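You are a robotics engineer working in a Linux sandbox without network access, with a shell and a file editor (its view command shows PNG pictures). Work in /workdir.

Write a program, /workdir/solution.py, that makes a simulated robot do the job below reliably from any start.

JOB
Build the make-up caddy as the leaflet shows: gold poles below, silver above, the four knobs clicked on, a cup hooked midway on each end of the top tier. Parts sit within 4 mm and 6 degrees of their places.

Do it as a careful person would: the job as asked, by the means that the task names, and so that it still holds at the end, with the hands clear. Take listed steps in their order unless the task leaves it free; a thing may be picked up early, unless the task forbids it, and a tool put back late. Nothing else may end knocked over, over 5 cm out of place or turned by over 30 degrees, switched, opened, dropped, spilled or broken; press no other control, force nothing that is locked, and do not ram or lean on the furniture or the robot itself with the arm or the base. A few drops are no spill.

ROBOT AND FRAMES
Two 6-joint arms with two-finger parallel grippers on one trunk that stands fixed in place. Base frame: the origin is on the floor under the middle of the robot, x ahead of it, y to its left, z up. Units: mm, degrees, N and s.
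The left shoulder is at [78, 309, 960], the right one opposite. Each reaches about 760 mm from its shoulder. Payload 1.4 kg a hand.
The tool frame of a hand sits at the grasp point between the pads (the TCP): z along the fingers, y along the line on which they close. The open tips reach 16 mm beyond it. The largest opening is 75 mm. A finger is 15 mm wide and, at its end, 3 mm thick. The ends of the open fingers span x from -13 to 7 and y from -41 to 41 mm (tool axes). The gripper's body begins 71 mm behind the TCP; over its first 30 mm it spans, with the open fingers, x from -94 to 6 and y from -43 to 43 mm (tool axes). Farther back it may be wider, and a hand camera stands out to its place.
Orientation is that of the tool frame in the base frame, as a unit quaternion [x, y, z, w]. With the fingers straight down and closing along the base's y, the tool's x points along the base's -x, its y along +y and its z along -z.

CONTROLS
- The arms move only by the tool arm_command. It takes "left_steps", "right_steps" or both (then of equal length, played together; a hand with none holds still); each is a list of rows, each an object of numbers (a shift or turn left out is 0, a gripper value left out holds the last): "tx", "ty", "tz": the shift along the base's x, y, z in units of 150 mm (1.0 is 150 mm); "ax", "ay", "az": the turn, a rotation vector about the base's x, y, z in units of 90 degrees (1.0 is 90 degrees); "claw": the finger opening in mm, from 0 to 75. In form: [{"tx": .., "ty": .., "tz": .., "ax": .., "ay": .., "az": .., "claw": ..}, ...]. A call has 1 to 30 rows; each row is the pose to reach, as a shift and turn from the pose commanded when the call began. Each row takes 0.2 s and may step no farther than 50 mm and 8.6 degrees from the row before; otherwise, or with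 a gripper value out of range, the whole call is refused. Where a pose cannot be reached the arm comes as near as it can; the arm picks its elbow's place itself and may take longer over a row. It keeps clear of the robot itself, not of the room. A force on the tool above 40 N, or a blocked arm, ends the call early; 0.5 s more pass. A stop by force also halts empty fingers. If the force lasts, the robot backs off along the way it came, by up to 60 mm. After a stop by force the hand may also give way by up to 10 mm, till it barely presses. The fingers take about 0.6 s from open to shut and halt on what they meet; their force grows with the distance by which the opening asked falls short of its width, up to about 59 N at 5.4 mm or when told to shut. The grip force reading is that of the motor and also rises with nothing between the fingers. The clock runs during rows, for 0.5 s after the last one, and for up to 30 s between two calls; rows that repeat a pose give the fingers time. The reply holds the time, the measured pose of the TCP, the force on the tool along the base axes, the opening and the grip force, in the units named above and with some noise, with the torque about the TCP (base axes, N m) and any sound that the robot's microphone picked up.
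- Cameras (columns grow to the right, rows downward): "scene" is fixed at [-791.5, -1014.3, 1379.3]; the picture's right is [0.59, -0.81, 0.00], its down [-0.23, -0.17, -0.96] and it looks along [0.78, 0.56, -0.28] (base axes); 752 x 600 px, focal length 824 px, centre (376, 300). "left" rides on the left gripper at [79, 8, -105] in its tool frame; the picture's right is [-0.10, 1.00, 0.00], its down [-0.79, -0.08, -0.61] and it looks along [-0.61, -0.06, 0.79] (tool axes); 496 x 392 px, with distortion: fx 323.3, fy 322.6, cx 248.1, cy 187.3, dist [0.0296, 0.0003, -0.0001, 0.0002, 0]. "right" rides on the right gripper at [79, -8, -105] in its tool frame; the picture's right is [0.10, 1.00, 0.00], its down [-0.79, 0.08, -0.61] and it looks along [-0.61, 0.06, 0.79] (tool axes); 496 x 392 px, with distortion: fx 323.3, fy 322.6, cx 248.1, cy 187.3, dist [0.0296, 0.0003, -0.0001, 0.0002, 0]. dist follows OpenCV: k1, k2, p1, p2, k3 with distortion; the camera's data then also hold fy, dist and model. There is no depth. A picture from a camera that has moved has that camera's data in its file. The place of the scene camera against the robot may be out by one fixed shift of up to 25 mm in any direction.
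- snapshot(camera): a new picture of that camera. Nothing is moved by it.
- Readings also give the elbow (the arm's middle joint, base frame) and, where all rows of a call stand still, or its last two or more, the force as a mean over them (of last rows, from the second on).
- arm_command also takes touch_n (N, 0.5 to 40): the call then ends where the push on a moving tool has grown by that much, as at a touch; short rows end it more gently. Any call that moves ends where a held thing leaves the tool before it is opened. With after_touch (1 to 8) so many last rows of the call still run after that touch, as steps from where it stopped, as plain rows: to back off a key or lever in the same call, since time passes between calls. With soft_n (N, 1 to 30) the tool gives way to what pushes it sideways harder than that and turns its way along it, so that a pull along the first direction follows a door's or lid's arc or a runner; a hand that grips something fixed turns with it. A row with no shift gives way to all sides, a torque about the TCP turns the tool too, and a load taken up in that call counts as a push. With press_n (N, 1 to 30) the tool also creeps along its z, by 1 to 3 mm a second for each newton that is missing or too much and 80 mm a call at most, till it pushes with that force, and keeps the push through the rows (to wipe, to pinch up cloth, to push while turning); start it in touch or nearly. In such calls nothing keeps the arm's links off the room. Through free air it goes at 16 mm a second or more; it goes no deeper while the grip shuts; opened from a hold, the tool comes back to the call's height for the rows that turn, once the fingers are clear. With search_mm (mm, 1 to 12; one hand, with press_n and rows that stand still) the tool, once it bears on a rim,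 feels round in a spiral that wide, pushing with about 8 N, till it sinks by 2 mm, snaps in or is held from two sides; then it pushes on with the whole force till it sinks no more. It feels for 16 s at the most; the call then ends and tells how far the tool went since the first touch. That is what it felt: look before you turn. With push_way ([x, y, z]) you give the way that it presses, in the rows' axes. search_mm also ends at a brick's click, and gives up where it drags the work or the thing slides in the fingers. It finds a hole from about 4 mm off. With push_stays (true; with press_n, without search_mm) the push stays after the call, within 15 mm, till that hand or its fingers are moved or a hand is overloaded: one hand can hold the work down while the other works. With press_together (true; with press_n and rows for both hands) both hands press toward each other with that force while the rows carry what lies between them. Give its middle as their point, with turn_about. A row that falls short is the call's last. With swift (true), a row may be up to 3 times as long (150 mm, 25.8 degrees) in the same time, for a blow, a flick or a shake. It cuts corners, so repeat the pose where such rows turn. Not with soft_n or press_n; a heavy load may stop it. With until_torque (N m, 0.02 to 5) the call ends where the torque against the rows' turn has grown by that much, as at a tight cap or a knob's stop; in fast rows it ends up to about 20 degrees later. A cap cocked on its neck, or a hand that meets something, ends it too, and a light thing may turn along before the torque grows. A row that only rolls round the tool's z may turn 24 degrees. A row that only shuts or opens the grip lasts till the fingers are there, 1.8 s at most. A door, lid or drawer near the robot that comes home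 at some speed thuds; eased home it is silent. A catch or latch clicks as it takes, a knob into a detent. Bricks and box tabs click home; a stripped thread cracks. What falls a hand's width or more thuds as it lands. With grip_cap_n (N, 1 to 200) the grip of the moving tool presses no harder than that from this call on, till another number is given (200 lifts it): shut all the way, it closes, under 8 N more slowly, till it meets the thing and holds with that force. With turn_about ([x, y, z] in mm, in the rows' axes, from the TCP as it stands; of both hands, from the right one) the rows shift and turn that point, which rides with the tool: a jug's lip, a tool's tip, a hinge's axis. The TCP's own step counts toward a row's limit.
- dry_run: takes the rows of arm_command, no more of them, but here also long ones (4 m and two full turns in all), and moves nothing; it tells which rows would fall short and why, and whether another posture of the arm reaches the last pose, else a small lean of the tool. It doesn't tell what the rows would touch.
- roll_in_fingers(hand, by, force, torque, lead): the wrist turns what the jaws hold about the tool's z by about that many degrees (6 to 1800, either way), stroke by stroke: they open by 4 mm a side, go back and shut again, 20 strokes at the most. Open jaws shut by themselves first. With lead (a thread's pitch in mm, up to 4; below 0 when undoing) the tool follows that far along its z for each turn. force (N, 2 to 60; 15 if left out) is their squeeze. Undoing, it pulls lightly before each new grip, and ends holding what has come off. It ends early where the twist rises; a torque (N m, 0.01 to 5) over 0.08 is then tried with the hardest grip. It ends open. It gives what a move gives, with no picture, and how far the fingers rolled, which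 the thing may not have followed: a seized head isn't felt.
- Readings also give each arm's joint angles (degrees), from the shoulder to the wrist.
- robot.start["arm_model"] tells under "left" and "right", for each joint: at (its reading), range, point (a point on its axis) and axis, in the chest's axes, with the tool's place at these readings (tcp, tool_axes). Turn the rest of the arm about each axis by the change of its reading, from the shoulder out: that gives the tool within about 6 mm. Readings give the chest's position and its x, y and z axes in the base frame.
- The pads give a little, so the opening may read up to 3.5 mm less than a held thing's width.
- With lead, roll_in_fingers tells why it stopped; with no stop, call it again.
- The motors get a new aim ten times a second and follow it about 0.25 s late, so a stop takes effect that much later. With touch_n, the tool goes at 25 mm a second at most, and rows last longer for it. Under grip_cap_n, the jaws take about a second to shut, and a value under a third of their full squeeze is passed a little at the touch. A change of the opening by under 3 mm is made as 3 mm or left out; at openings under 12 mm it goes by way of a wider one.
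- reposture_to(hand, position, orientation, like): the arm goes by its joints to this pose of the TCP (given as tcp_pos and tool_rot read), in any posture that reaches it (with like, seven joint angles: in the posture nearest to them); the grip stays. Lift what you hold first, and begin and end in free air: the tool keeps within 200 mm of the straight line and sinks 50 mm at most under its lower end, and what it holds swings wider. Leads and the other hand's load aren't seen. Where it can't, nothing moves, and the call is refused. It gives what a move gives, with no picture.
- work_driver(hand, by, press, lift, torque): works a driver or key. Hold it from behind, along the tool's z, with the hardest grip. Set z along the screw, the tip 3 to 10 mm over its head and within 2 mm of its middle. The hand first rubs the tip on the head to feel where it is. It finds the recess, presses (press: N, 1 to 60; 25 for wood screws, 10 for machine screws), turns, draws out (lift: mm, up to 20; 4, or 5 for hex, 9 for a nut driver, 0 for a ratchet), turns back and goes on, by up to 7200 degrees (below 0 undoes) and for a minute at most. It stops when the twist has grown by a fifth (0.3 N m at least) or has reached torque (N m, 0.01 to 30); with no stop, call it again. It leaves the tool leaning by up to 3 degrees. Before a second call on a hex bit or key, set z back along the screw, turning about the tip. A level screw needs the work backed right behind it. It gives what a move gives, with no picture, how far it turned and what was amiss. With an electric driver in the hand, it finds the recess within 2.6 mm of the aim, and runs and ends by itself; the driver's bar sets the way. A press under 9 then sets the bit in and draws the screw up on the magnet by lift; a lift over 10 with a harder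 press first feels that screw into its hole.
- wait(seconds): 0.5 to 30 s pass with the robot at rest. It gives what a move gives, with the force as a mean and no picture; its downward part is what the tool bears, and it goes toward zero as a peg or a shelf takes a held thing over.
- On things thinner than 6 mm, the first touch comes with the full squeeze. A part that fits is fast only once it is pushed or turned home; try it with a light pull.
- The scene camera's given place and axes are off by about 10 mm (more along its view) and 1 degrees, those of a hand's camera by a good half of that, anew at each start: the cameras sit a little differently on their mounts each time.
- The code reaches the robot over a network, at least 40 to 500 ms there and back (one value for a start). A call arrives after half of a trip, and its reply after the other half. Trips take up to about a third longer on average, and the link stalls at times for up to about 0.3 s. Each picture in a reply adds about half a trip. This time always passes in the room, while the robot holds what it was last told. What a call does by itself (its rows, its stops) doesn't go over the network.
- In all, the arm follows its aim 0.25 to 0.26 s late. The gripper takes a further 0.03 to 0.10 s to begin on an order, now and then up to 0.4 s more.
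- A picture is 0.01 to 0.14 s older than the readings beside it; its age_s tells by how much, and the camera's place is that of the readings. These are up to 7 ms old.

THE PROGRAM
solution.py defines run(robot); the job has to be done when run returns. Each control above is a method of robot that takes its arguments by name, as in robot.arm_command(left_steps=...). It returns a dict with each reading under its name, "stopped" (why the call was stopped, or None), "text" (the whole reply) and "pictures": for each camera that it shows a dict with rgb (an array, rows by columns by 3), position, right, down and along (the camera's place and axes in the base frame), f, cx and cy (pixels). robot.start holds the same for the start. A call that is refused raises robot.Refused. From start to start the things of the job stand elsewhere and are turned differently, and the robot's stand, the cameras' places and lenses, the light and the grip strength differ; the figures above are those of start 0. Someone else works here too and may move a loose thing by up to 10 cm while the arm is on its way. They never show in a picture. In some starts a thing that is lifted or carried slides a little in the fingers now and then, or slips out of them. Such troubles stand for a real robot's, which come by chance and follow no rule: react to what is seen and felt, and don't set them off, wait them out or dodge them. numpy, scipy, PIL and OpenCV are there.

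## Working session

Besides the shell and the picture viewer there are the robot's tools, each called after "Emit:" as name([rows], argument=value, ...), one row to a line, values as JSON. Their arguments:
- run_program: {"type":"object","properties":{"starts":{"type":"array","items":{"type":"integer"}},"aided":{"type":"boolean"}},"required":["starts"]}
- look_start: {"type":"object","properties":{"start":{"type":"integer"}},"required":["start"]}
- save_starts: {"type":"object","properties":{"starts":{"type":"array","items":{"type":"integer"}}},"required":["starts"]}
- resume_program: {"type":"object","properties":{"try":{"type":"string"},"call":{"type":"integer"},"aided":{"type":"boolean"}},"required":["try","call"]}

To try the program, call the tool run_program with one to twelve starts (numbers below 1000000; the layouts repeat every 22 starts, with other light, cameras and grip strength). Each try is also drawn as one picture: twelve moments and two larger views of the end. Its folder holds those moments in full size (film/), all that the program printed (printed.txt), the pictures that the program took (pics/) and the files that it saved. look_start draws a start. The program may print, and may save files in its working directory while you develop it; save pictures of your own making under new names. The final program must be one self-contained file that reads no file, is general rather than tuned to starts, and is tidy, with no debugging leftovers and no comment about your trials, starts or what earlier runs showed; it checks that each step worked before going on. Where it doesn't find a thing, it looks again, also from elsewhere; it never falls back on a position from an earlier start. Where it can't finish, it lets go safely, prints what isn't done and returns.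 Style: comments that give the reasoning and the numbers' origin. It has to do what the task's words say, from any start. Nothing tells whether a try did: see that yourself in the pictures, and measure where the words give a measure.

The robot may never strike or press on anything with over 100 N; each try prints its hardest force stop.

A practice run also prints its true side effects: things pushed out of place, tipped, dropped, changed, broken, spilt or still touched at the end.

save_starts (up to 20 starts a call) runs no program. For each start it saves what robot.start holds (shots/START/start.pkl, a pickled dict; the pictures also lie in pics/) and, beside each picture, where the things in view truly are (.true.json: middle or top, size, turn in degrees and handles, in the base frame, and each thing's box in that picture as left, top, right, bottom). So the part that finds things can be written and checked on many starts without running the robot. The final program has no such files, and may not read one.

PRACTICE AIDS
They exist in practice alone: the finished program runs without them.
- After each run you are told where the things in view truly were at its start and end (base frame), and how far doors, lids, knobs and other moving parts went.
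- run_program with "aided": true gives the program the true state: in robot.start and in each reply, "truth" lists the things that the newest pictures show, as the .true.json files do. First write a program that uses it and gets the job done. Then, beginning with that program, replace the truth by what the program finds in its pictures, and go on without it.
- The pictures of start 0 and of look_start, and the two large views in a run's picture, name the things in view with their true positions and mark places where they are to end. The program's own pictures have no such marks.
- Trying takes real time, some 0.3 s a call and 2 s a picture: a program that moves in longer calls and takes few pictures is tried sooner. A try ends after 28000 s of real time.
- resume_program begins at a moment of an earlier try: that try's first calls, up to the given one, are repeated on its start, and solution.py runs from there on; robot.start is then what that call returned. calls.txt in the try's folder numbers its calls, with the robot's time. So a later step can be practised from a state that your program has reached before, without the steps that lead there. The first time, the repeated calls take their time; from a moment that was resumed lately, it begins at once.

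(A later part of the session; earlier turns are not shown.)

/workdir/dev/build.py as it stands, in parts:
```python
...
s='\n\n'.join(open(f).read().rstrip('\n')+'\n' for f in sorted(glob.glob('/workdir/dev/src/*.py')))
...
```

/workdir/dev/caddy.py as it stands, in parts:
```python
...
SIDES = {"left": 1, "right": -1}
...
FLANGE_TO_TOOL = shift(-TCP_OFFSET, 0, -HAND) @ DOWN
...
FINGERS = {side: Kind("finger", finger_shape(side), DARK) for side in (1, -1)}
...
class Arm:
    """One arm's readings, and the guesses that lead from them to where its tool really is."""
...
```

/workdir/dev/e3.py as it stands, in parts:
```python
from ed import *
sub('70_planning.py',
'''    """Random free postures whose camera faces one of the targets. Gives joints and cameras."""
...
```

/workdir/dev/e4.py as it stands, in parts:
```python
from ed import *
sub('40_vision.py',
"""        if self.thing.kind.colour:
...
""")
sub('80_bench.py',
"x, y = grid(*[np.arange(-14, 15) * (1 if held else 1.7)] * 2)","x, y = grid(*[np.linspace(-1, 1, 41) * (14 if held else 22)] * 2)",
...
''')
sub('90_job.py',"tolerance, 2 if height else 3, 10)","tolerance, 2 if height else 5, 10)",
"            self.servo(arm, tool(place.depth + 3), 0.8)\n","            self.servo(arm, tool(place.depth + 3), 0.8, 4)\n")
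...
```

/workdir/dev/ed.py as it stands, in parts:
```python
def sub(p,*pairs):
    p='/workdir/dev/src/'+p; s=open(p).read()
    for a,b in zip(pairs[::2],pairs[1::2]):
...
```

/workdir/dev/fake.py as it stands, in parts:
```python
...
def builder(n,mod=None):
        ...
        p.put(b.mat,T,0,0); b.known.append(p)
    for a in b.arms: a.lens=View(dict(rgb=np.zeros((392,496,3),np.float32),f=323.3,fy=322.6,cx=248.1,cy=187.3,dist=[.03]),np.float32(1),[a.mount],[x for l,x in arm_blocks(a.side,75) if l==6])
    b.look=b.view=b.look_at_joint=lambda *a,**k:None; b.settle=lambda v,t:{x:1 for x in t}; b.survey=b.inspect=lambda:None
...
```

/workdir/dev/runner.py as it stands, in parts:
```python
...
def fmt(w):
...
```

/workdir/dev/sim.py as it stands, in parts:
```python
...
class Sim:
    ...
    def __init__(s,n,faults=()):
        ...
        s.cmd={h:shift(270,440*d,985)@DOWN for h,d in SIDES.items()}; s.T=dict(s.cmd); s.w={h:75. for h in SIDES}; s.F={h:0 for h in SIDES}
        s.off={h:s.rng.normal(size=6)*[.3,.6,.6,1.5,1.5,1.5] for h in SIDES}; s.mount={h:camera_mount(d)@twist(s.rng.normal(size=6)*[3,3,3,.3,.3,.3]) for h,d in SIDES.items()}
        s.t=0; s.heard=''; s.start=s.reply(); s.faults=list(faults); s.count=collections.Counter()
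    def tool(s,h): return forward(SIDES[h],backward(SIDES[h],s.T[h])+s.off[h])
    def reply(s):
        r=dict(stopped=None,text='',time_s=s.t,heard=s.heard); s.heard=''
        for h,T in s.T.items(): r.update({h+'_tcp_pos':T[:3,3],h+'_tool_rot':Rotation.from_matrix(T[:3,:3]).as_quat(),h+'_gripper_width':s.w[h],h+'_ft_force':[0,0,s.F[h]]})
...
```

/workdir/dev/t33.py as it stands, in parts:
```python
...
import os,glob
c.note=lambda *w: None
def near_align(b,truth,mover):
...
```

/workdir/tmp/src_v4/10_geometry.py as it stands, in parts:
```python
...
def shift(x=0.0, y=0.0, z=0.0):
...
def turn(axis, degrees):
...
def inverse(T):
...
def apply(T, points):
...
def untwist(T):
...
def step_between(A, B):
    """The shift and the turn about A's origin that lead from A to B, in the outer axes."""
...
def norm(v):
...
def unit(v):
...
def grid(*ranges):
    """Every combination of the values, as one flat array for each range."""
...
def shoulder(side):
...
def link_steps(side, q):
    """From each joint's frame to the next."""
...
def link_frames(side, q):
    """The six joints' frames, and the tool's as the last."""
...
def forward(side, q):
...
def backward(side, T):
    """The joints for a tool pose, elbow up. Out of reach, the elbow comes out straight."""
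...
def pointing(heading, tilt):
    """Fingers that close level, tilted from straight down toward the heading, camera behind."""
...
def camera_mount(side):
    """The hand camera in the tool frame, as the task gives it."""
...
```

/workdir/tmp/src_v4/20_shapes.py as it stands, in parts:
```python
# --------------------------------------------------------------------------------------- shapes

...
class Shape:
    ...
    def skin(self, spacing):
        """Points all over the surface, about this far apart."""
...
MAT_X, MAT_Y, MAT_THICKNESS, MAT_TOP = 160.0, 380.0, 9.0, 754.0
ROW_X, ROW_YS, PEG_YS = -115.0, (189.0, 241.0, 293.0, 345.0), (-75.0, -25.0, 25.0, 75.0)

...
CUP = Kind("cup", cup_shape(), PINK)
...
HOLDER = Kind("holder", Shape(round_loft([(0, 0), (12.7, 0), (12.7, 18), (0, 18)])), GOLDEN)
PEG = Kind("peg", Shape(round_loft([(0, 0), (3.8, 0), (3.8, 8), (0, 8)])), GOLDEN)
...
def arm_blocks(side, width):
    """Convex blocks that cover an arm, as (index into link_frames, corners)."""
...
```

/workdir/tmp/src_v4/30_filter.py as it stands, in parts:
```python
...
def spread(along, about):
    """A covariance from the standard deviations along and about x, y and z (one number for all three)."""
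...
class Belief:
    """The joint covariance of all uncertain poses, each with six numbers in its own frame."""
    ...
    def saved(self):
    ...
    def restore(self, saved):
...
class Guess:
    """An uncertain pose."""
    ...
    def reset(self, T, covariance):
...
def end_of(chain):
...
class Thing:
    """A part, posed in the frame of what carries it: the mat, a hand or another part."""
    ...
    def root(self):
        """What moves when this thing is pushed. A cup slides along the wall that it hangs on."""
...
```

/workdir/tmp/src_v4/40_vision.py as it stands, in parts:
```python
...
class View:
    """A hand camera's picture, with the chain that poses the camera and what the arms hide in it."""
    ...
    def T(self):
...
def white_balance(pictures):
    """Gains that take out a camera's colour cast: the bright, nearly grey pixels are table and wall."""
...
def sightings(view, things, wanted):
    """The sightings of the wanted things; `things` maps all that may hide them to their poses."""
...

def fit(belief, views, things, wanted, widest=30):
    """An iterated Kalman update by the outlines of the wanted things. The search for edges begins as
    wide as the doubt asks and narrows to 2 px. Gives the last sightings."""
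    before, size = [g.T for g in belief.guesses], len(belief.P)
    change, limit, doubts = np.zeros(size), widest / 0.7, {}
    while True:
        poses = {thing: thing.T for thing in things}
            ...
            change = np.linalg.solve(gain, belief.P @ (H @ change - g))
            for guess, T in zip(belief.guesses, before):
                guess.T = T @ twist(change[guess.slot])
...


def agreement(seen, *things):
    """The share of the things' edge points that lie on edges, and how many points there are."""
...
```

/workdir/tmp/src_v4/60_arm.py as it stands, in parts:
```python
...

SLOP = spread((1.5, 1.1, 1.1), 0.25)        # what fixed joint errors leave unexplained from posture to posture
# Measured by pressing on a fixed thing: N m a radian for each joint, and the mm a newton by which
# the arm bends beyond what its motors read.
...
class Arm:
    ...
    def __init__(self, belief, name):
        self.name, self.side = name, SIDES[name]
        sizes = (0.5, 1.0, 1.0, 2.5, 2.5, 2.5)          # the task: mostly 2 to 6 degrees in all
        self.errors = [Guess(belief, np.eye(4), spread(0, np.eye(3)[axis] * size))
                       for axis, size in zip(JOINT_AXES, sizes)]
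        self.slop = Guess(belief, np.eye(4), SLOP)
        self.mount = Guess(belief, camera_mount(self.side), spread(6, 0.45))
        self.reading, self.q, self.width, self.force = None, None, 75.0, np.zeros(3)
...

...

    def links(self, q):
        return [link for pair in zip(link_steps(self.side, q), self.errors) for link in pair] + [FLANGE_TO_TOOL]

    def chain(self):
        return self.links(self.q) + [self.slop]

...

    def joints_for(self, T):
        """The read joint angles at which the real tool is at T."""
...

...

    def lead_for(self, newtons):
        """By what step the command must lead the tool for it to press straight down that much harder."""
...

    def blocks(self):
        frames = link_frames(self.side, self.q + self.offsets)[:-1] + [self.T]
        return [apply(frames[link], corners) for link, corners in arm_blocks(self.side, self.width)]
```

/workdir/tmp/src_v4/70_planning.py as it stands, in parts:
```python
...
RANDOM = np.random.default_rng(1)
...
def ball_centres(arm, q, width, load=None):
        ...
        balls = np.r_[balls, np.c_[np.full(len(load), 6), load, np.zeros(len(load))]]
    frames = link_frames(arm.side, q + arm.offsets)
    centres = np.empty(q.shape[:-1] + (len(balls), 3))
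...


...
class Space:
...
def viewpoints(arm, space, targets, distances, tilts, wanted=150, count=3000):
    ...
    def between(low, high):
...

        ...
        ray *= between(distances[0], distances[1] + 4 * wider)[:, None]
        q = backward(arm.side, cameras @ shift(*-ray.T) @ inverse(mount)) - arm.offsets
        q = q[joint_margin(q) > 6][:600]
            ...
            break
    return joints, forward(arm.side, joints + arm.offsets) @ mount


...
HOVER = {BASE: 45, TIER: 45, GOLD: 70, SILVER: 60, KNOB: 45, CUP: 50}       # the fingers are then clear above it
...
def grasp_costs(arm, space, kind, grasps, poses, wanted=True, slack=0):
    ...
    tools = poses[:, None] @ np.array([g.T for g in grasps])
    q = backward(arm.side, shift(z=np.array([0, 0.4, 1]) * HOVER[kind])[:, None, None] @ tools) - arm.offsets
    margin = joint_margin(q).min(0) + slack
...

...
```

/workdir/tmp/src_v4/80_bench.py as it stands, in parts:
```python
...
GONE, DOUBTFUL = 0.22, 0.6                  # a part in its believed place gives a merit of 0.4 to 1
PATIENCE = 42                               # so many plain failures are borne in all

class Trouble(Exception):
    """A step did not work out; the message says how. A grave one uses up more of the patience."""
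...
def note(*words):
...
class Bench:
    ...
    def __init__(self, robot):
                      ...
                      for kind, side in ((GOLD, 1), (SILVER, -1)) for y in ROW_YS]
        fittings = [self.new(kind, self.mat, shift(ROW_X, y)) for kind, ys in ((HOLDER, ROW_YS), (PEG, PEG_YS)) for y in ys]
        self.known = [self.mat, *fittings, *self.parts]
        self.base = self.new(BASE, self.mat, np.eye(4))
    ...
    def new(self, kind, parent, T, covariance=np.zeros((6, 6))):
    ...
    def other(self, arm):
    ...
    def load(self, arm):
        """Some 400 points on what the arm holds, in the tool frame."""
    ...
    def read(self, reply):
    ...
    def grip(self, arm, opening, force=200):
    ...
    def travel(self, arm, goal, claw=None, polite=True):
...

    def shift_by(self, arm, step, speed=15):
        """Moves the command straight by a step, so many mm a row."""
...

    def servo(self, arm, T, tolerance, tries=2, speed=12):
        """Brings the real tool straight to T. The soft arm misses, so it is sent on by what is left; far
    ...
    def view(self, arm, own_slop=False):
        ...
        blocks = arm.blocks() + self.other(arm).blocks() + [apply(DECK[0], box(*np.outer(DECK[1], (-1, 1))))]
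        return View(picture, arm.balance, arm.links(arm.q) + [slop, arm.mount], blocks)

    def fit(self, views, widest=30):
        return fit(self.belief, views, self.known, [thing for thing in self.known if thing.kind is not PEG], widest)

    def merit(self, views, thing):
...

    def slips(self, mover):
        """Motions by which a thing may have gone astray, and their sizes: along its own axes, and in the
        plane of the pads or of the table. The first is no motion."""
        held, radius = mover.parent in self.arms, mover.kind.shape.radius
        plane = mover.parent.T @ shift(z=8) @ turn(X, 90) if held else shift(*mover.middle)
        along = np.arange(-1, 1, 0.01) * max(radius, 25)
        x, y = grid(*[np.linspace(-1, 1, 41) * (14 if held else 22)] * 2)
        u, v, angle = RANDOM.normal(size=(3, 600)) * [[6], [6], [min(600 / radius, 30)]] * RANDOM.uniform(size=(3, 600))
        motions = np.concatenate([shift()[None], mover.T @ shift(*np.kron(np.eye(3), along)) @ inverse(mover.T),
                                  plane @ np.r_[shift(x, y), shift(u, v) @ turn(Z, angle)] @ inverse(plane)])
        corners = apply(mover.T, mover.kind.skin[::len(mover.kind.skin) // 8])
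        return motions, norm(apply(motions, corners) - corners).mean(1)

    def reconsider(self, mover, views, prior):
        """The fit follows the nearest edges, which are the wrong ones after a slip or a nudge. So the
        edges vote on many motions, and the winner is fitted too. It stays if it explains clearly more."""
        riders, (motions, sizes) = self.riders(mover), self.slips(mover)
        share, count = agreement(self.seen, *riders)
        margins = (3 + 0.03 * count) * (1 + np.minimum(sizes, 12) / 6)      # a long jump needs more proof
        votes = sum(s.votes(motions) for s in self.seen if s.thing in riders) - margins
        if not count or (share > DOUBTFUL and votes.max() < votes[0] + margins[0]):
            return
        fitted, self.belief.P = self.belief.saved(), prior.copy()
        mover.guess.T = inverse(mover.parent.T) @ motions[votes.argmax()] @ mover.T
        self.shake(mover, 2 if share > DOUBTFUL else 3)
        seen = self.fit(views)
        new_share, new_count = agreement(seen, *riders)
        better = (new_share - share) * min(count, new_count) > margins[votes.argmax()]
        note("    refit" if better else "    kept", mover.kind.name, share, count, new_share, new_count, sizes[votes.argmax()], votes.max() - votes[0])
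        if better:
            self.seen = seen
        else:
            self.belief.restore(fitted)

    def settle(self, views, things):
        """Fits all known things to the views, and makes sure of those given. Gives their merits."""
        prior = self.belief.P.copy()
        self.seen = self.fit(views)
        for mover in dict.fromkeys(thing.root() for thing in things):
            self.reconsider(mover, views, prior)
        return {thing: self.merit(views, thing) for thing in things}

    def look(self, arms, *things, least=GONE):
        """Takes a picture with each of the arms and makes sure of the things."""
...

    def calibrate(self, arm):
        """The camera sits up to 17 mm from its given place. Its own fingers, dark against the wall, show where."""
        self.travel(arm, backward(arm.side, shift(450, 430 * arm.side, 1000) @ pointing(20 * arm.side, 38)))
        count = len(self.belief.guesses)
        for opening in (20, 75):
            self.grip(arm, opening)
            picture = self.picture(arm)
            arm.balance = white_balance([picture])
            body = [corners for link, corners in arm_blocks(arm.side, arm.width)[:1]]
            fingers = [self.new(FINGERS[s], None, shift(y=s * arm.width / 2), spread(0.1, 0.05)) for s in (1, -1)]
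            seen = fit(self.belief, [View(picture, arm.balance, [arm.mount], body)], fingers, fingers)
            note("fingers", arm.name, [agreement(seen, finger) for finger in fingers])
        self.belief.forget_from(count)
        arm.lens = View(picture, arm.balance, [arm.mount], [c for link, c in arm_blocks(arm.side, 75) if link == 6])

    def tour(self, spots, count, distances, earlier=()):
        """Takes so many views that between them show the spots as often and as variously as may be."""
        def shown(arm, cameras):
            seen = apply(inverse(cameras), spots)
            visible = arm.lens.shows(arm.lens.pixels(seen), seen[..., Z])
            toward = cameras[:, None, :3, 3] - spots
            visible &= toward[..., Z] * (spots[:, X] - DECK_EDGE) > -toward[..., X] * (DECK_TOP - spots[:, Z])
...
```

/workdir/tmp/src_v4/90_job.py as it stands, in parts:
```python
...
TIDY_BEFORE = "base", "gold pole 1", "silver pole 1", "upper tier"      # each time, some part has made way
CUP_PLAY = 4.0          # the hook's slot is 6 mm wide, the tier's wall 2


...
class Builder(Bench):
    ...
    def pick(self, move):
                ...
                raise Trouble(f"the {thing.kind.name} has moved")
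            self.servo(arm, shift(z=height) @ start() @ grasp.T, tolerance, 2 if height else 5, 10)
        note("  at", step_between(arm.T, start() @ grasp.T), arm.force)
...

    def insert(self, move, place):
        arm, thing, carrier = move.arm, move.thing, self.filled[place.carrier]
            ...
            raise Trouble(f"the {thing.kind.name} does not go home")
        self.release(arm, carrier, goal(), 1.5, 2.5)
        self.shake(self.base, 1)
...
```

```bash
cd /workdir/dev; cat > /workdir/tmp/e1.py <<'E'
import sys; sys.path.insert(0,'/workdir/dev')
from ed import *
# ---- kinematics
sub('60_arm.py','''SLOP = spread((1.5, 1.1, 1.1), 0.25)        # what fixed joint errors leave unexplained from posture to posture
''','''# The arms' typical errors, from cameras posed against parts whose places were known: the stand leans
# back, the arm's weight tips it forward again (degrees a mm of reach), and the fingers are shorter
# than read. The slop is what such fixed errors leave unexplained from posture to posture.
STAND, SAG, SHORTER = shift(z=-2.8) @ turn(Y, -0.95), 0.001, shift(z=-4.8)
SLOP = spread(1.2, 0.22)
''','''        sizes = (0.5, 1.0, 1.0, 2.5, 2.5, 2.5)          # the task: mostly 2 to 6 degrees in all
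''','''        self.stand = Guess(belief, STAND, spread((12, 2, 1.5), (0.15, 0.25, 0)))
        sizes = (0.4, 0.4, 0.5, 3.0, 1.5, 2.0)          # the task: mostly 2 to 6 degrees in all
''','Guess(belief, camera_mount(self.side), spread(6, 0.45))','Guess(belief, inverse(SHORTER) @ camera_mount(self.side), spread(6, 0.45))')
between('60_arm.py','    def links(self, q):','    def chain(self)','''    def footing(self, tool):
        """The chain of poses that carries the arm while it reaches out to this pose of the tool."""
        x, y, _ = np.moveaxis(tool[..., :3, 3] - shoulder(self.side), -1, 0)
        sag = turn(X, -SAG * y) @ turn(Y, SAG * x)
        return [shift(*shoulder(self.side)), self.stand, sag @ shift(*-shoulder(self.side))]

    def links(self):
        joints = [link for pair in zip(link_steps(self.side, self.q), self.errors) for link in pair]
        return self.footing(forward(self.side, self.q + self.offsets)) + joints + [FLANGE_TO_TOOL @ SHORTER]

''')
sub('60_arm.py','self.links(self.q) + [self.slop]','self.links() + [self.slop]')
between('60_arm.py','    def joints_for(self, T):','    def lead_for','''    def frames(self, q):
        """Where the joints and the tool really are at these read angles, the slop apart."""
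        *joints, tool = link_frames(self.side, q + self.offsets)
        footing = end_of(self.footing(tool))
        return [footing @ T for T in (*joints, tool @ SHORTER)]

    def joints_for(self, T):
        """The read joint angles at which the real tool is at T, the slop apart."""
        tool = T
        for _ in range(2):
            tool = inverse(end_of(self.footing(tool))) @ T @ inverse(SHORTER)
        return backward(self.side, tool) - self.offsets

    def reading_for(self, T):
        return forward(self.side, self.joints_for(T @ inverse(self.slop.T)))

''')
sub('60_arm.py','link_frames(self.side, self.q + self.offsets)[:-1] + [self.T]','self.frames(self.q)[:-1] + [self.T]')
sub('70_planning.py','frames = link_frames(arm.side, q + arm.offsets)','frames = arm.frames(q)',
 'q = backward(arm.side, cameras @ shift(*-ray.T) @ inverse(mount)) - arm.offsets','q = arm.joints_for(cameras @ shift(*-ray.T) @ inverse(mount))',
 'forward(arm.side, joints + arm.offsets) @ mount','arm.frames(joints)[-1] @ mount',
 'q = backward(arm.side, shift(z=np.array([0, 0.4, 1]) * HOVER[kind])[:, None, None] @ tools) - arm.offsets','q = arm.joints_for(shift(z=np.array([0, 0.4, 1]) * HOVER[kind])[:, None, None] @ tools)')
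sub('80_bench.py','arm.links(arm.q) + [slop','arm.links() + [slop')
# ---- pegs
sub('80_bench.py','''        fittings = [self.new(kind, self.mat, shift(ROW_X, y)) for kind, ys in ((HOLDER, ROW_YS), (PEG, PEG_YS)) for y in ys]
''','''        fittings = [self.new(HOLDER, self.mat, shift(ROW_X, y)) for y in ROW_YS]
        fittings += [self.new(PEG, self.mat, shift(ROW_X, y)) for y in PEG_YS]
''')
sub('20_shapes.py','ROW_X, ROW_YS, PEG_YS = -115.0, (189.0, 241.0, 293.0, 345.0), (-75.0, -25.0, 25.0, 75.0)',
'''ROW_X, ROW_YS = -115.0, (189.0, 241.0, 293.0, 345.0)    # on the mat: gold poles in holders, silver ones opposite
PEG_YS = (75.0, 25.0, -25.0, -75.0, *(-y for y in ROW_YS))      # four bare pegs, and those under the silver poles''')
# ---- servo
between('80_bench.py','    def servo(','    # ---------','''    def servo(self, arm, T, tolerance, tries=2):
        """Brings the real tool straight to T, and gives whether it met nothing. The soft arm misses, so it
        is sent on by what is left; far out it sticks and then jumps, so later steps are cut down."""
        sinks = max(0, math.ceil((arm.T[Z, 3] - T[Z, 3]) / SINK) - 1)
        for share in (1,) * sinks + (1, 1, 0.7, 0.5, 0.5)[:tries]:
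            left, step = step_between(arm.T, T), share * step_between(arm.reading, arm.reading_for(T))
            if max(norm(left[:3]), norm(left[3:])) > tolerance and (norm(arm.force) < BUMP or step[Z] > 3):
                step[Z] = max(step[Z], -SINK)
                self.shift_by(arm, step, 12 if step[Z] > 3 else 6)
        return norm(arm.force) < BUMP

''')
sub('80_bench.py','''PATIENCE = 42 ''','''# The soft arm pushes with about 1 N for each mm that it is sent too far, so it sinks by short steps
# and stops at a force that friction alone (up to 4 N) does not give.
SINK, BUMP = 12.0, 7.5
PATIENCE = 42 ''','def shift_by(self, arm, step, speed=15):','def shift_by(self, arm, step, speed):')
sub('90_job.py','tolerance, 2 if height else 5, 10)','tolerance, 2 if height else 5)')
# ---- insertion
between('90_job.py','    def insert(self','        self.release(arm, carrier','''    def line_up(self, move, place, tool, goal):
        """Steers the held part to 3 mm short of its first touch. Gives whether it met nothing on the way."""
        for gap in (12, 3, 3, 3):
            if not self.servo(move.arm, tool(place.depth + gap), 0.8 if gap < 5 else 2):
                return False
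            self.shake(move.thing, 0.4)
            believed = miss(move.thing, goal())
            self.look_at_joint(move, place)
            note("  gap", gap, miss(move.thing, goal()), miss(move.thing, goal()) - believed)
            if gap < 5 and norm(miss(move.thing, goal()) - believed) < 1:
                break
        return self.servo(move.arm, tool(place.depth + 3), 0.8, 4)

    def insert(self, move, place):
        arm, thing, carrier = move.arm, move.thing, self.filled[place.carrier]
        both, aside, hover = [arm, self.other(arm)], np.zeros(2), max(HOVER[thing.kind], place.depth + 18)

        def goal():
            return nearest_likeness(place.kind, self.goal(place), move.goal)

        def height():
            return miss(thing, goal())[Z]

        def tool(z):
            out = np.interp(z, *CUP_WAY) if place.kind is CUP else 0
            return shift(*aside * (z > place.depth - 4), z) @ goal() @ shift(-out) @ inverse(thing.guess.T)

        self.check_hold(move)
        self.watch(move, place, 0.1)
        self.shake(self.base, 1)
        self.look(both[1:], carrier)
        self.approach(arm, shift(z=-hover) @ tool(hover), hover, move.grasp.opening)
        for attempt in range(4):
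            self.shake(thing, 1.5 + attempt)
            self.look(both, thing, carrier)
            self.check_hold(move)
            note("  hover", untwist(thing.guess.T @ move.grasp.T))
            if self.line_up(move, place, tool, goal) and self.push_home(arm, place, tool, height):
                break
            note("  missed", miss(thing, goal()), arm.force)
            self.servo(arm, shift(z=max(place.depth + 14 - height(), 12)) @ arm.T, 3)
            self.shake(self.base, 1)
            aside = 1.2 * attempt * unit(RANDOM.normal(size=2))     # in case the pictures mislead
        else:
            raise Trouble(f"the {thing.kind.name} does not go home")
''')
sub('90_job.py','''CUP_PLAY = 4.0          # the hook's slot is 6 mm wide, the tier's wall 2
''','''# How far out a cup keeps at these heights: its bottom passes well outside the tier's rim, its 6 mm slot
# comes down over the middle of the 2 mm wall, and only then does it go up against the wall.
CUP_WAY = (5, 9, 19, 25), (0, 2, 2, 9)
''')
# ---- refits
sub('40_vision.py','def fit(belief, views, things, wanted, widest=30):','def fit(belief, views, things, wanted, widest=30, means=None):',
'''    wide as the doubt asks and narrows to 2 px. Gives the last sightings."""
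    before, size = [g.T for g in belief.guesses], len(belief.P)
    change, limit, doubts = np.zeros(size), widest / 0.7, {}
''','''    wide as the doubt asks and narrows to 2 px. It starts from the guesses as they stand, even if the
    prior has other `means`. Gives the last sightings."""
    means, size = means or belief.saved()[0], len(belief.P)
    change = np.concatenate([untwist(inverse(T) @ guess.T) for guess, T in zip(belief.guesses, means)])
    limit, doubts = widest / 0.7, {}
''','zip(belief.guesses, before)','zip(belief.guesses, means)')
sub('80_bench.py','''    def fit(self, views, widest=30):
        return fit(self.belief, views, self.known, [thing for thing in self.known if thing.kind is not PEG], widest)''',
'''    def fit(self, views, *options):
        return fit(self.belief, views, self.known, [thing for thing in self.known if thing.kind is not PEG], *options)''')
between('80_bench.py','    def slips(self','    def look(self','''    def slips(self, mover):
        """Motions by which a thing may have gone astray, and their sizes: in the plane of the pads or of the
        table, and farther along its own axes. The first is no motion."""
        held, radius = mover.parent in self.arms, mover.kind.shape.radius
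        plane = mover.parent.T @ shift(z=8) @ turn(X, 90) if held else shift(*mover.middle)
        x, y = grid(*[np.linspace(-1, 1, 41) * (14 if held else 22)] * 2)
        u, v, angle = RANDOM.normal(size=(3, 600)) * [[6], [6], [min(600 / radius, 30)]] * RANDOM.uniform(size=(3, 600))
        motions = [shift()[None], plane @ np.r_[shift(x, y), shift(u, v) @ turn(Z, angle)] @ inverse(plane)]
        for axis in mover.T[:3, :3].T:      # only a part in a joint can also sit too high
            if abs(axis @ plane[:3, Z]) < 0.3 or mover.parent in self.parts:
                motions.append(shift(*np.outer(axis, np.arange(-1, 1, 0.01) * max(radius, 25))))
        motions, corners = np.concatenate(motions), apply(mover.T, mover.kind.skin[::len(mover.kind.skin) // 8])
        return motions, norm(apply(motions, corners) - corners).mean(1)

    def reconsider(self, mover, views, prior):
        """The fit follows the nearest edges, which are the wrong ones after a slip or a nudge. So the
        edges vote on many motions, and the winner is fitted too. It stays if it explains clearly more."""
        riders, (motions, sizes) = self.riders(mover), self.slips(mover)
        share, count = agreement(self.seen, *riders)
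        margins = (3 + 0.03 * count) * (1 + np.minimum(sizes, 12) / 6)      # a long jump needs more proof
        votes = sum(s.votes(motions) for s in self.seen if s.thing in riders) - margins
        if not count or (share > DOUBTFUL and votes.max() < votes[0] + margins[0]):
            return
        best, fitted = votes.argmax(), self.belief.saved()
        mover.guess.T, self.belief.P = inverse(mover.parent.T) @ motions[best] @ mover.T, prior[1].copy()
        self.shake(mover, max(sizes[best], 2 if share > DOUBTFUL else 3))
        seen = self.fit(views, 12, prior[0])
        (new_share, new_count), rest = agreement(seen, *riders), set(self.known) - set(riders)
        (rest_share, rest_count), new_rest_share = agreement(self.seen, *rest), agreement(seen, *rest)[0]
        gain = (new_share - share) * min(count, new_count) + min(0, (new_rest_share - rest_share) * rest_count + 3)
        note("    refit" if gain > margins[best] else "    kept", mover.kind.name, share, count, new_share, new_count, sizes[best], gain)
        if gain > margins[best]:
            self.seen = seen
        else:
            self.belief.restore(fitted)

    def settle(self, views, things):
        """Fits all known things to the views, and makes sure of those given. Gives their merits."""
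        prior = self.belief.saved()
        self.seen = self.fit(views)
        for mover in dict.fromkeys(thing.root() for thing in things):
            self.reconsider(mover, views, prior)
        return {thing: self.merit(views, thing) for thing in things}

''')
E
python3 /workdir/tmp/e1.py; python3 build.py
sed -i 's/^c.note=lambda \*w: None/c.note=lambda *w: None\n_l=Arm.links\nArm.links=lambda s:_l(s) if hasattr(s,"stand") else [l for p in zip(link_steps(s.side,s.q),s.errors) for l in p]+[FLANGE_TO_TOOL]/' t33.py
(python3 t33.py log 1 3 7 13 > /workdir/tmp/b_new1.txt & python3 t33.py log 14 16 18 > /workdir/tmp/b_new2.txt; wait); cat /workdir/tmp/b_new[12].txt | cut -c1-190
```

```text
1 111 base rest 1 prior [59.1 8.4 -0.3] fit [58.7 6.8 -0.4] (0.07 147) new [-0.1 2.8 -0.0] (0.99 179) BETTER
1 130 knob held 1 prior [0.6 0.4 0.7] fit [1.5 0.7 2.1] (0.35 54) new [6.1 4.5 1.5] (0.65 54) WORSE
1 461 silver pole held 2 prior [1.7 0.4 -3.7] fit [0.6 -0.8 -3.1] (0.80 123) new [0.4 -0.6 -0.5] (0.97 120) BETTER
1 676 knob held 2 prior [-1.4 2.8 -1.9] fit [-1.6 2.4 -2.0] (0.53 95) new [-0.3 2.1 -1.2] (0.74 102) BETTER
3 124 gold pole rest 1 prior [0.5 -0.2 0.1] fit [0.5 0.4 0.1] (0.56 93) new [0.4 -0.7 -1.1] (0.67 100) 
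3 260 gold pole rest 1 prior [-0.5 -0.6 0.1] fit [0.7 -0.8 0.0] (0.59 85) new [2.0 1.0 0.1] (0.69 85) WORSE
3 528 tier rest 1 prior [0.1 -0.4 -0.3] fit [0.3 -1.0 -0.2] (0.61 147) new [2.8 3.5 -1.1] (0.95 133) WORSE
3 530 tier rest 1 prior [-0.3 3.6 -0.6] fit [-0.2 3.6 -0.5] (0.81 130) new [-1.0 5.0 -0.8] (0.96 132) WORSE
7 251 tier rest 1 prior [-0.2 2.2 -0.9] fit [-0.3 1.8 -0.9] (0.56 94) new [-0.7 -2.9 -0.5] (0.86 92) 
13 103 knob rest 1 prior [0.8 -1.0 0.6] fit [-0.3 0.9 0.5] (0.50 80) new [2.3 1.9 -0.7] (0.76 81) WORSE
13 156 base held 1 prior [-0.4 3.0 5.7] fit [1.2 2.1 0.7] (0.48 60) new [0.9 4.1 -1.3] (0.76 58) WORSE
13 192 gold pole held 2 prior [1.4 0.7 8.6] fit [0.6 0.0 7.6] (0.81 233) new [0.6 -0.2 -0.0] (0.92 230) BETTER
13 367 tier rest 1 prior [-0.4 0.7 -0.0] fit [-0.2 0.8 -0.0] (0.79 93) new [0.9 4.5 -0.1] (0.98 94) WORSE
13 733 knob rest 1 prior [0.3 -0.5 -0.5] fit [0.4 -0.5 -0.5] (0.59 61) new [2.7 -2.6 -1.4] (0.92 60) WORSE
14 84 cup rest 1 prior [1.9 -2.3 1.6] fit [0.6 -0.8 1.5] (0.54 146) new [1.0 -1.6 -0.3] (0.88 144) 
14 112 knob rest 1 prior [-41.3 34.5 0.9] fit [-41.5 35.1 0.9] (0.03 81) new [-16.0 15.2 2.6] (0.33 74) BETTER
14 845 cup rest 1 prior [0.1 0.4 1.0] fit [0.2 0.5 1.0] (0.54 149) new [0.7 -1.6 -0.2] (0.76 148) 
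16 132 gold pole rest 1 prior [0.0 0.1 0.1] fit [0.0 -0.1 0.1] (0.55 95) new [0.6 1.9 0.4] (0.78 101) WORSE
16 586 knob held 1 prior [-0.1 1.0 -0.1] fit [0.2 0.1 -0.2] (0.42 31) new [-0.2 9.5 -5.2] (0.72 29) WORSE
16 593 knob held 2 prior [0.7 5.1 -10.8] fit [0.8 3.1 -14.6] (0.32 74) new [0.8 0.3 -0.4] (0.76 75) BETTER
16 676 knob held 1 prior [-0.5 1.6 -2.9] fit [-0.3 0.8 -3.1] (0.59 56) new [-0.0 1.0 -1.2] (0.74 57) BETTER
18 89 knob rest 1 prior [133.5 68.4 0.1] fit [133.6 68.4 0.0] (0.58 106) new [133.8 69.9 -0.5] (0.73 104) 
18 93 knob held 1 prior [132.8 69.3 42.0] fit [133.6 68.7 41.4] (0.58 77) new [135.9 70.0 40.6] (0.67 76) WORSE
18 111 base rest 1 prior [0.0 0.9 -0.7] fit [0.0 1.0 -0.7] (0.47 124) new [2.2 0.7 -1.3] (0.95 116) WORSE
18 137 gold pole rest 1 prior [0.5 0.1 -0.3] fit [0.1 -1.5 -0.4] (0.70 104) new [1.8 1.6 0.0] (0.91 111) 
18 140 gold pole rest 1 prior [-0.3 -2.6 3.2] fit [-0.3 -2.4 2.9] (0.53 184) new [0.3 -1.2 1.7] (0.69 181) BETTER
18 262 gold pole rest 1 prior [-0.8 0.3 -0.4] fit [-1.1 1.2 -0.4] (0.57 92) new [0.4 7.8 5.5] (0.95 103) WORSE
18 291 gold pole held 2 prior [3.1 3.6 0.6] fit [2.1 4.8 1.3] (0.72 202) new [1.2 0.3 0.1] (0.93 199) BETTER
18 532 tier rest 1 prior [0.4 -1.3 -0.9] fit [0.6 -1.7 -0.9] (0.54 97) new [-5.5 -2.4 -4.6] (0.97 99) WORSE
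18 756 cup held 2 prior [6.3 -3.0 -8.9] fit [8.1 -2.8 -7.7] (0.40 181) new [-1.3 2.2 -7.7] (0.45 173) BETTER
18 760 cup held 2 prior [2.0 -0.9 -17.3] fit [4.0 -0.8 -16.6] (0.22 175) new [-1.6 0.7 -16.0] (0.22 178) BETTER
18 764 cup held 2 prior [-16.8 4.5 3.3] fit [-17.6 4.2 5.0] (0.21 146) new [2.4 -0.4 3.0] (0.20 140) BETTER
18 768 cup held 2 prior [8.1 2.3 2.0] fit [5.6 1.3 -0.5] (0.62 171) new [-0.1 0.5 0.9] (0.58 168) BETTER
18 789 cup rest 1 prior [-2.3 -1.4 0.3] fit [-2.2 -1.4 -0.0] (0.40 173) new [1.5 -0.8 -1.5] (0.72 167) 
```

```bash
cd /workdir/dev; cat > /workdir/tmp/e2.py <<'E'
import sys; sys.path.insert(0,'/workdir/dev')
from ed import *
sub('80_bench.py','''        margins = (3 + 0.03 * count) * (1 + np.minimum(sizes, 12) / 6)      # a long jump needs more proof
''','''        # A long jump needs more proof, and so does a held part that only its own hand's camera sees.
        margins = (3 + 0.03 * count) * (1 + np.minimum(sizes, 12) / 6) * (1 + (mover.parent in self.arms and len(views) == 1))
''','''        seen = self.fit(views, 12, prior[0])
''','''        widened, seen = self.belief.P.copy(), self.fit(views, 12, prior[0])
''','''            self.seen = seen
        else:''','''            self.seen, prior[1][:] = seen, widened
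        else:''')
between('80_bench.py','    def calibrate(','    def tour(','''    def calibrate(self, arm):
        """The camera sits up to 17 mm from its given place. Its own fingers, dark against the wall, show where.
        Edges behind them mislead, so the fit starts from several places, and if need be the hand turns away."""
        results = []
        for y, heading, tilt in ((430, 20, 38), (500, 50, 38), (460, 35, 10)):
            self.travel(arm, backward(arm.side, shift(880 - y, y * arm.side, 1000) @ pointing(heading * arm.side, tilt)))
            pictures = {}
            for opening in (20, 75):
                self.grip(arm, opening)
                pictures[arm.width] = picture = self.picture(arm)
            if not results:
                arm.balance = white_balance([picture])
            results += [fit_fingers(arm, pictures, offset) for offset in np.r_[np.zeros((1, 3)), 7 * np.eye(3), -7 * np.eye(3)]]
            share, mount, covariance = max(results, key=lambda result: result[0])
            note("fingers", arm.name, [r[0] for r in results], step_between(camera_mount(arm.side), mount))
            if share > 0.78:        # a right fit gives 0.8 to 1, a wrong one under 0.6
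                break
        arm.mount.reset(mount, covariance)
        arm.lens = View(picture, arm.balance, [arm.mount], [c for link, c in arm_blocks(arm.side, 75) if link == 6])

''')
open('/workdir/dev/src/60_arm.py','a').write('''

def fit_fingers(arm, pictures, offset):
    """Poses an arm's camera by its fingers, in pictures keyed by the opening, starting so far from
    the given place. Gives the agreement, the pose and its covariance."""
    belief, seen = Belief(), []
    mount = Guess(belief, shift(*offset) @ inverse(SHORTER) @ camera_mount(arm.side), spread(6, 0.45))
    for width, picture in pictures.items():
        fingers = [Thing(belief, FINGERS[s], None, shift(y=s * width / 2), spread(0.1, 0.05)) for s in (1, -1)]
        body = arm_blocks(arm.side, width)[0][1]
        seen += fit(belief, [View(picture, arm.balance, [mount], [body])], fingers, fingers)
    return agreement(seen, *(s.thing for s in seen))[0], mount.T, belief.P[mount.slot, mount.slot]
''')
sub('60_arm.py','Guess(belief, inverse(SHORTER) @ camera_mount(self.side), spread(6, 0.45))\n        self.reading','Guess(belief, camera_mount(self.side), spread(0, 0))       # until it is calibrated\n        self.reading')
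E
python3 /workdir/tmp/e2.py; python3 build.py; ls /workdir/runs/015_start4/pics | head -12; head -12 /workdir/runs/015_start4/calls.log | cut -c1-200;  cat /workdir/runs/015_start4/pics/$(ls /workdir/runs/015_start4/pics | grep right.json | sed -n 2p)
```

```text
000_left.json
000_left.png
000_right.json
000_right.png
000_scene.json
000_scene.png
004_left.json
004_left.png
007_left.json
007_left.png
012_right.json
012_right.png
1 0.0 dry_run left 8 [164.8 9.6 17.9 6.6 -38.0 19.1]   None F None w None None  
2 2.7 arm_command left 8 [164.8 9.6 17.9 6.6 -38.0 19.1]   [449.0, 429.3, 998.4] F [1.1, 0.8, 0.6] w 74.9 0.0  
3 4.6 arm_command left 3 [0.0 0.0 0.0 0.0 0.0 0.0] 20.0 {'grip_cap_n': 200} [450.5, 429.7, 1000.3] F [-1.4, -1.3, -1.3] w 19.8 0.1  
5 7.2 arm_command left 3 [0.0 0.0 0.0 0.0 0.0 0.0] 75.0 {'grip_cap_n': 200} [450.2, 429.4, 999.6] F [0.2, -0.5, 0.5] w 74.5 0.1  
7 7.2 dry_run right 8 [222.1 65.8 -31.8 -6.2 -37.7 -18.7]   None F None w None None  
8 10.7 arm_command right 8 [222.1 65.8 -31.8 -6.2 -37.7 -18.7]   [448.8, -428.9, 1000.7] F [1.2, -0.3, 0.4] w 74.9 0.0  
9 12.6 arm_command right 3 [0.0 0.0 0.0 0.0 0.0 0.0] 20.0 {'grip_cap_n': 200} [450.2, -429.9, 1001.9] F [-1.0, -1.0, 0.3] w 19.8 0.0  
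11 15.3 arm_command right 3 [0.0 0.0 0.0 0.0 0.0 0.0] 75.0 {'grip_cap_n': 200} [449.8, -429.4, 1001.1] F [0.5, 0.0, 0.2] w 74.9 0.0  
13 15.3 dry_run left 8 [-149.8 -99.2 20.5 -4.9 37.9 -23.9]   None F None w None None  
14 19.1 arm_command left 8 [-149.8 -99.2 20.5 -4.9 37.9 -23.9]   [299.4, 332.3, 1018.2] F [-0.3, -0.4, -0.3] w 74.5 0.0  
16 19.1 dry_run left 6 [-19.1 -181.3 2.0 -0.1 0.3 -20.3]   None F None w None None  
17 22.2 arm_command left 6 [-19.1 -181.3 2.0 -0.1 0.3 -20.3]   [280.8, 150.4, 1022.3] F [-0.5, 0.0, 0.4] w 74.5 0.0  
{"position": [328.0, -394.4, 1035.4], "right": [0.2646, 0.9626, -0.0592], "down": [0.2534, -0.0103, 0.9673], "along": [0.9305, -0.2709, -0.2467], "f": 323.3, "cx": 248.1, "cy": 187.3, "fy": 322.6, "dist": [0.0296, 0.0003, -0.0001, 0.0002, 0], "model": "radial", "age_s": 0.026}
```

```bash
cd /workdir/dev; cat > t41.py <<'E'
from t14 import *
import glob,json
from PIL import Image
for d in sorted(glob.glob('/workdir/runs/01[145]_start*')):
  if d[14:17]!='015' and int(d.split('start')[1]) in (1,3,4,7,13,14,16,18): continue
  for h in SIDES:
    fs=sorted(glob.glob(d+f'/pics/*_{h}.png'))[1:3]; pics={}
    for w,f in zip((19.8,74.8),fs):
        p=json.load(open(f[:-3]+'json')); p['rgb']=np.array(Image.open(f).convert('RGB')); pics[w]=p
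    a=Arm(Belief(),h); a.balance=white_balance([p]); t=time.process_time()
    R=[fit_fingers(a,pics,o) for o in np.r_[np.zeros((1,3)),7*np.eye(3),-7*np.eye(3)]]; b=max(R,key=lambda r:r[0])
    print(d[14:],h,fmt([r[0] for r in R]),fmt(step_between(camera_mount(a.side),b[1])),'%.1f'%(time.process_time()-t))
E
python3 t41.py
```

```text
011_start11 left (0.86 0.69 0.86 0.58 0.88 0.86 0.89) [1.3 -0.4 -5.9 -0.0 0.6 -0.4] 0.6
011_start11 right (0.93 0.92 0.93 0.91 0.95 0.93 0.95) [-1.9 -2.5 5.7 0.1 0.9 -0.0] 0.7
011_start12 left (0.92 0.91 0.92 0.88 0.93 0.93 0.94) [-0.1 1.7 3.9 0.1 0.2 0.1] 0.7
011_start12 right (0.88 0.87 0.88 0.84 0.93 0.88 0.93) [5.7 -2.0 2.6 0.1 0.7 0.1] 1.1
011_start2 left (0.93 0.92 0.93 0.91 0.95 0.93 0.96) [-1.0 -0.4 11.3 0.4 -0.1 -0.1] 1.0
011_start2 right (0.87 0.84 0.88 0.60 0.33 0.11 0.89) [0.3 5.4 -1.3 0.2 0.3 -0.2] 0.7
011_start8 left (0.89 0.86 0.89 0.84 0.92 0.88 0.92) [-6.8 1.0 2.3 0.2 0.2 -0.5] 0.7
011_start8 right (0.93 0.91 0.93 0.89 0.93 0.93 0.94) [-3.1 -4.2 4.5 0.2 0.1 -0.4] 0.6
015_start1 left (0.93 0.93 0.94 0.90 0.95 0.94 0.96) [-7.0 1.8 8.0 0.5 0.3 -0.5] 0.9
015_start1 right (0.92 0.22 0.23 0.86 0.92 0.92 0.93) [-5.7 -2.0 3.7 0.2 0.3 0.7] 0.9
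015_start13 left (0.91 0.88 0.91 0.86 0.91 0.91 0.92) [-1.8 -1.8 3.9 0.1 0.2 -0.4] 0.7
015_start13 right (0.93 0.92 0.94 0.91 0.95 0.38 0.96) [-8.5 1.6 15.4 0.3 -0.6 -0.6] 0.8
015_start14 left (0.95 0.96 0.95 0.94 0.94 0.95 0.94) [2.4 -3.5 18.2 -0.2 0.4 0.2] 0.8
015_start14 right (0.89 0.87 0.89 0.82 0.90 0.18 0.92) [-0.3 2.6 -0.0 0.0 0.4 0.1] 0.8
015_start16 left (0.91 0.89 0.91 0.72 0.92 0.91 0.93) [-0.1 -1.8 3.2 -0.9 0.2 0.1] 0.6
015_start16 right (0.91 0.91 0.91 0.90 0.92 0.27 0.90) [-3.8 2.7 11.9 -0.1 0.1 -0.5] 1.0
015_start18 left (0.88 0.87 0.27 0.82 0.89 0.88 0.92) [6.8 -4.7 -0.6 0.0 0.6 0.1] 0.9
015_start18 right (0.94 0.91 0.94 0.92 0.95 0.94 0.96) [-8.4 -0.2 15.6 -0.6 0.1 0.2] 1.0
015_start3 left (0.88 0.76 0.88 0.56 0.90 0.88 0.91) [3.9 -3.6 -4.3 0.1 0.6 -0.2] 0.9
015_start3 right (0.81 0.74 0.81 0.62 0.85 0.81 0.87) [-1.1 -0.7 -5.3 0.7 0.1 -0.3] 1.0
015_start4 left (0.92 0.91 0.22 0.89 0.93 0.92 0.93) [-7.0 -5.6 9.0 -0.3 0.5 0.1] 0.9
015_start4 right (0.25 0.25 0.88 0.23 0.89 0.19 0.90) [-8.5 6.8 2.4 0.3 0.6 -0.3] 0.7
015_start7 left (0.93 0.94 0.93 0.92 0.93 0.94 0.92) [-9.2 0.1 16.1 -0.6 0.4 -0.2] 0.8
015_start7 right (0.92 0.92 0.92 0.90 0.93 0.76 0.93) [-1.3 2.7 7.7 0.3 0.0 0.1] 0.9
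```

```bash
cd /workdir/dev; cat > /workdir/tmp/e3.py <<'E'
import sys; sys.path.insert(0,'/workdir/dev')
from ed import *
sub('60_arm.py','Guess(belief, shift(*offset) @ inverse(SHORTER) @ camera_mount','Guess(belief, inverse(SHORTER) @ camera_mount',
'''        body = arm_blocks(arm.side, width)[0][1]
        seen += fit(belief, [View(picture, arm.balance, [mount], [body])], fingers, fingers)
''','''        means, body = belief.saved()[0], arm_blocks(arm.side, width)[0][1]
        if not seen:
            mount.T = shift(*offset) @ mount.T
        seen += fit(belief, [View(picture, arm.balance, [mount], [body])], fingers, fingers, means=means)
''')
sub('fake.py' if 0 else '80_bench.py','0.8 to 1, a wrong one under 0.6','0.8 to 1, a wrong one less')
E
python3 /workdir/tmp/e3.py; python3 build.py; python3 t41.py | cut -c1-110 | sed -n '1~3p;22p'
python3 - <<'E'
s=open('/workdir/dev/sim.py').read()
s=s.replace("[.3,.6,.6,1.5,1.5,1.5]","[.3,.3,.3,2.5,1,1.5]").replace("s.mount={h:camera_mount(d)@","s.mount={h:inverse(SHORTER)@camera_mount(d)@")
s=s.replace("    def tool(s,h): return forward(SIDES[h],backward(SIDES[h],s.T[h])+s.off[h])","    def tool(s,h):\n        sh=shift(*shoulder(SIDES[h])); T=forward(SIDES[h],backward(SIDES[h],s.T[h])+s.off[h]); x,y,_=T[:3,3]-sh[:3,3]\n        return sh@shift(4.2*s.off[h][3])@STAND@turn(X,-SAG*y)@turn(Y,SAG*x)@inverse(sh)@T@SHORTER")
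open('/workdir/dev/sim.py','w').write(s)
s=open('/workdir/dev/fake.py').read()
s=s.replace("    for a in b.arms: a.lens=","    for a in b.arms: a.mount.T=inverse(SHORTER)@a.mount.T; a.lens=")
open('/workdir/dev/fake.py','w').write(s)
E
(python3 fake.py 0 1 2 3 4 5 & python3 fake.py 7 8 10 12 16 19; wait) | cut -c1-200
```

```text
011_start11 left (0.86 0.61 0.86 0.58 0.88 0.85 0.89) [1.3 -0.5 -5.8 -0.0 0.6 -0.4] 0.6
011_start12 right (0.88 0.87 0.88 0.87 0.92 0.88 0.93) [5.7 -2.0 2.7 0.1 0.7 0.1] 0.6
011_start8 left (0.89 0.86 0.89 0.83 0.92 0.89 0.92) [-6.8 1.0 2.2 0.2 0.1 -0.5] 0.6
015_start1 right (0.92 0.88 0.25 0.85 0.92 0.92 0.93) [-5.9 -1.7 4.1 0.2 0.4 0.8] 0.6
015_start14 left (0.95 0.96 0.95 0.95 0.94 0.95 0.93) [2.3 -3.5 18.1 -0.2 0.4 0.2] 0.6
015_start16 right (0.91 0.91 0.91 0.90 0.92 0.92 0.91) [-4.0 2.9 12.1 -0.1 0.3 -0.5] 0.6
015_start3 left (0.88 0.83 0.88 0.58 0.90 0.87 0.90) [3.8 -3.5 -4.2 0.1 0.7 -0.2] 0.6
015_start4 right (0.25 0.24 0.87 0.24 0.88 0.22 0.89) [-8.6 6.8 2.5 0.3 0.6 -0.3] 0.6
015_start4 right (0.25 0.24 0.87 0.24 0.88 0.22 0.89) [-8.6 6.8 2.5 0.3 0.6 -0.3] 0.6
# 0 [536. -38.] site [436. -25.] filled 17 fail {} detours 2 worst direct (2.55 3.06 5.67) watch (-2.25 -2.09 -0.62) time 728 cpu 63
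# 7 [ 403. -140.] site [432. -79.] filled 17 fail {} detours 1 worst direct (1.65 1.75 2.80) watch (-0.66 -0.56 -0.46) time 662 cpu 111
# 1 [453. -80.] site [430. -19.] filled 17 fail {} detours 3 worst direct (0.63 1.07 2.01) watch (-0.63 -0.52 -0.25) time 714 cpu 81
# 8 [594. -28.] site [494.   1.] filled 17 fail {} detours 3 worst direct (1.29 1.31 1.82) watch (-0.56 -0.54 -0.35) time 734 cpu 66
# 2 [405.  -4.] site [430.   1.] filled 17 fail {} detours 2 worst direct (1.29 1.36 2.67) watch (-0.61 -0.47 -0.26) time 692 cpu 74
# 10 [ 476. -111.] site [453. -55.] filled 17 fail {} detours 1 worst direct (2.42 3.61 4.26) watch (-0.63 -0.57 -0.45) time 661 cpu 100
# 3 [505.  57.] site [427.   3.] filled 17 fail {} detours 2 worst direct (1.48 2.11 4.92) watch (-0.66 -0.62 -0.53) time 699 cpu 69
# 4 [545. -59.] site [443.  -8.] filled 17 fail {} detours 4 worst direct (1.40 1.46 2.59) watch (-0.60 -0.55 -0.29) time 745 cpu 71
# 12 [501.  10.] site [426. -21.] filled 17 fail {} detours 4 worst direct (1.26 2.45 3.07) watch (-0.64 -0.58 -0.52) time 764 cpu 114
# 5 [534.  18.] site [433. -15.] filled 17 fail {} detours 3 worst direct (1.33 2.35 3.50) watch (-0.59 -0.54 -0.41) time 708 cpu 73
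# 16 [ 454. -106.] knob 4: no grasp brings the knob to its place
knob 4: no grasp brings the knob to its place
knob 4: no grasp brings the knob to its place
knob 4: no grasp brings the knob to its place
knob 4: no grasp brings the knob to its place
knob 4: no grasp brings the knob to its place
knob 4: no grasp brings the knob to its place
knob 4: no grasp brings the knob to its place
site [431. -45.] filled 16 fail {'knob 4': 8} detours 9 worst direct (2.06 2.73 4.10) watch (-0.60 -0.57 -0.25) time 619 cpu 60
# 19 [498. -79.] site [429. -34.] filled 17 fail {} detours 2 worst direct (1.08 3.32 3.64) watch (-2.01 -0.64 -0.50) time 697 cpu 60
```

```bash
cd /workdir/dev; python3 fake.py -v 16 | cut -c1-260 | grep -v "^no\|^knob 4: no" | sed 's/  watch.*//' | tail -32; python3 - <<'E'
import pickle
L=pickle.load(open('/workdir/tmp/layouts.pkl','rb'))
for t in L[16]:
    if 'pole' not in t['name']: print(t['name'],t['centre'],t['yaw'],t['tilt'])
E
```

```text
# 16 [ 454. -106.] == base site [431.2 -44.9 754.0] 1.95
prepare cup [426.0 196.0 776.2] False 0.33 prepare cup [422.0 -363.0 776.2] False 0.21 prepare knob [714.0 8.0 754.7] False inf prepare knob [263.0 132.0 754.7] False 1.21 prepare knob [425.0 -300.0 763.7] False 0.32 prepare knob [345.5 40.2 763.7] True 1.73  
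== gold pole 2  direct (0.09 0.13 0.05) left 
== gold pole 3  direct (0.10 0.03) left 
== gold pole 4  direct (0.03) right 
== lower tier  direct (0.69 0.58) right 
== silver pole 1 prepare cup [426.0 196.0 776.2] False 0.21 prepare cup [422.0 -363.0 776.2] False 0.21 prepare knob [714.0 8.0 754.7] False inf prepare knob [263.0 132.0 754.7] False 0.11 prepare knob [425.0 -300.0 763.7] False 0.32 prepare knob [386.9 -443.3
== silver pole 2  direct (0.15 0.69 0.42) left 
== silver pole 3  direct (0.34 0.46) left 
== silver pole 4  direct (0.05) right 
== upper tier prepare cup [426.0 196.0 776.2] False 0.21 prepare cup [422.0 -363.0 776.2] False 0.21 prepare knob [714.0 8.0 754.7] False inf prepare knob [263.0 132.0 754.7] False 0.11 prepare knob [425.0 -300.0 763.7] False 0.32 prepare knob [386.9 -443.3 76
== knob 1  direct (inf 3.65 2.27 0.50) right 
== knob 2  direct (inf 4.04 2.73) right 
== knob 3  direct (inf 4.10) right 
== knob 4  direct (inf) left  detour inf left [503.2 -475.5 761.8] knob 4: no grasp brings the knob to its place
== knob 4  direct (inf) left  detour inf left [532.5 155.7 761.8] knob 4: no grasp brings the knob to its place
== knob 4  direct (inf) left  detour inf left [584.8 9.1 761.8] knob 4: no grasp brings the knob to its place
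== knob 4  direct (inf) left  detour inf left [570.1 -270.7 761.8] knob 4: no grasp brings the knob to its place
== knob 4  direct (inf) left  detour inf left [529.2 -293.8 761.8] knob 4: no grasp brings the knob to its place
== knob 4  direct (inf) left  detour inf left [449.4 117.0 761.8] knob 4: no grasp brings the knob to its place
== knob 4  direct (inf) left  detour inf left [521.9 182.8 761.8] knob 4: no grasp brings the knob to its place
== knob 4  direct (inf) left  detour inf left [595.4 -10.8 761.8] knob 4: no grasp brings the knob to its place
== cup 1  direct (1.78 inf) left 
== cup 2  direct (2.07) right 
site [431. -45.] filled 16 fail {'knob 4': 8} detours 9 worst direct (2.07 2.73 4.10) watch (-0.62 -0.54 -0.26) time 622 cpu 74
pink caddy base [462.0, -132.0, 775.0] 77.0 0
white caddy tier [569.0, 142.0, 767.0] -83.0 0
white caddy tier [552.0, -405.0, 767.0] -81.0 0
pink hanging cup [426.0, 196.0, 776.0] -72.0 0
pink hanging cup [422.0, -363.0, 776.0] -169.0 0
pink ball knob [714.0, 8.0, 755.0] -120.0 83
pink ball knob [263.0, 132.0, 755.0] 47.0 83
pink ball knob [425.0, -300.0, 764.0] 91.0 83
```

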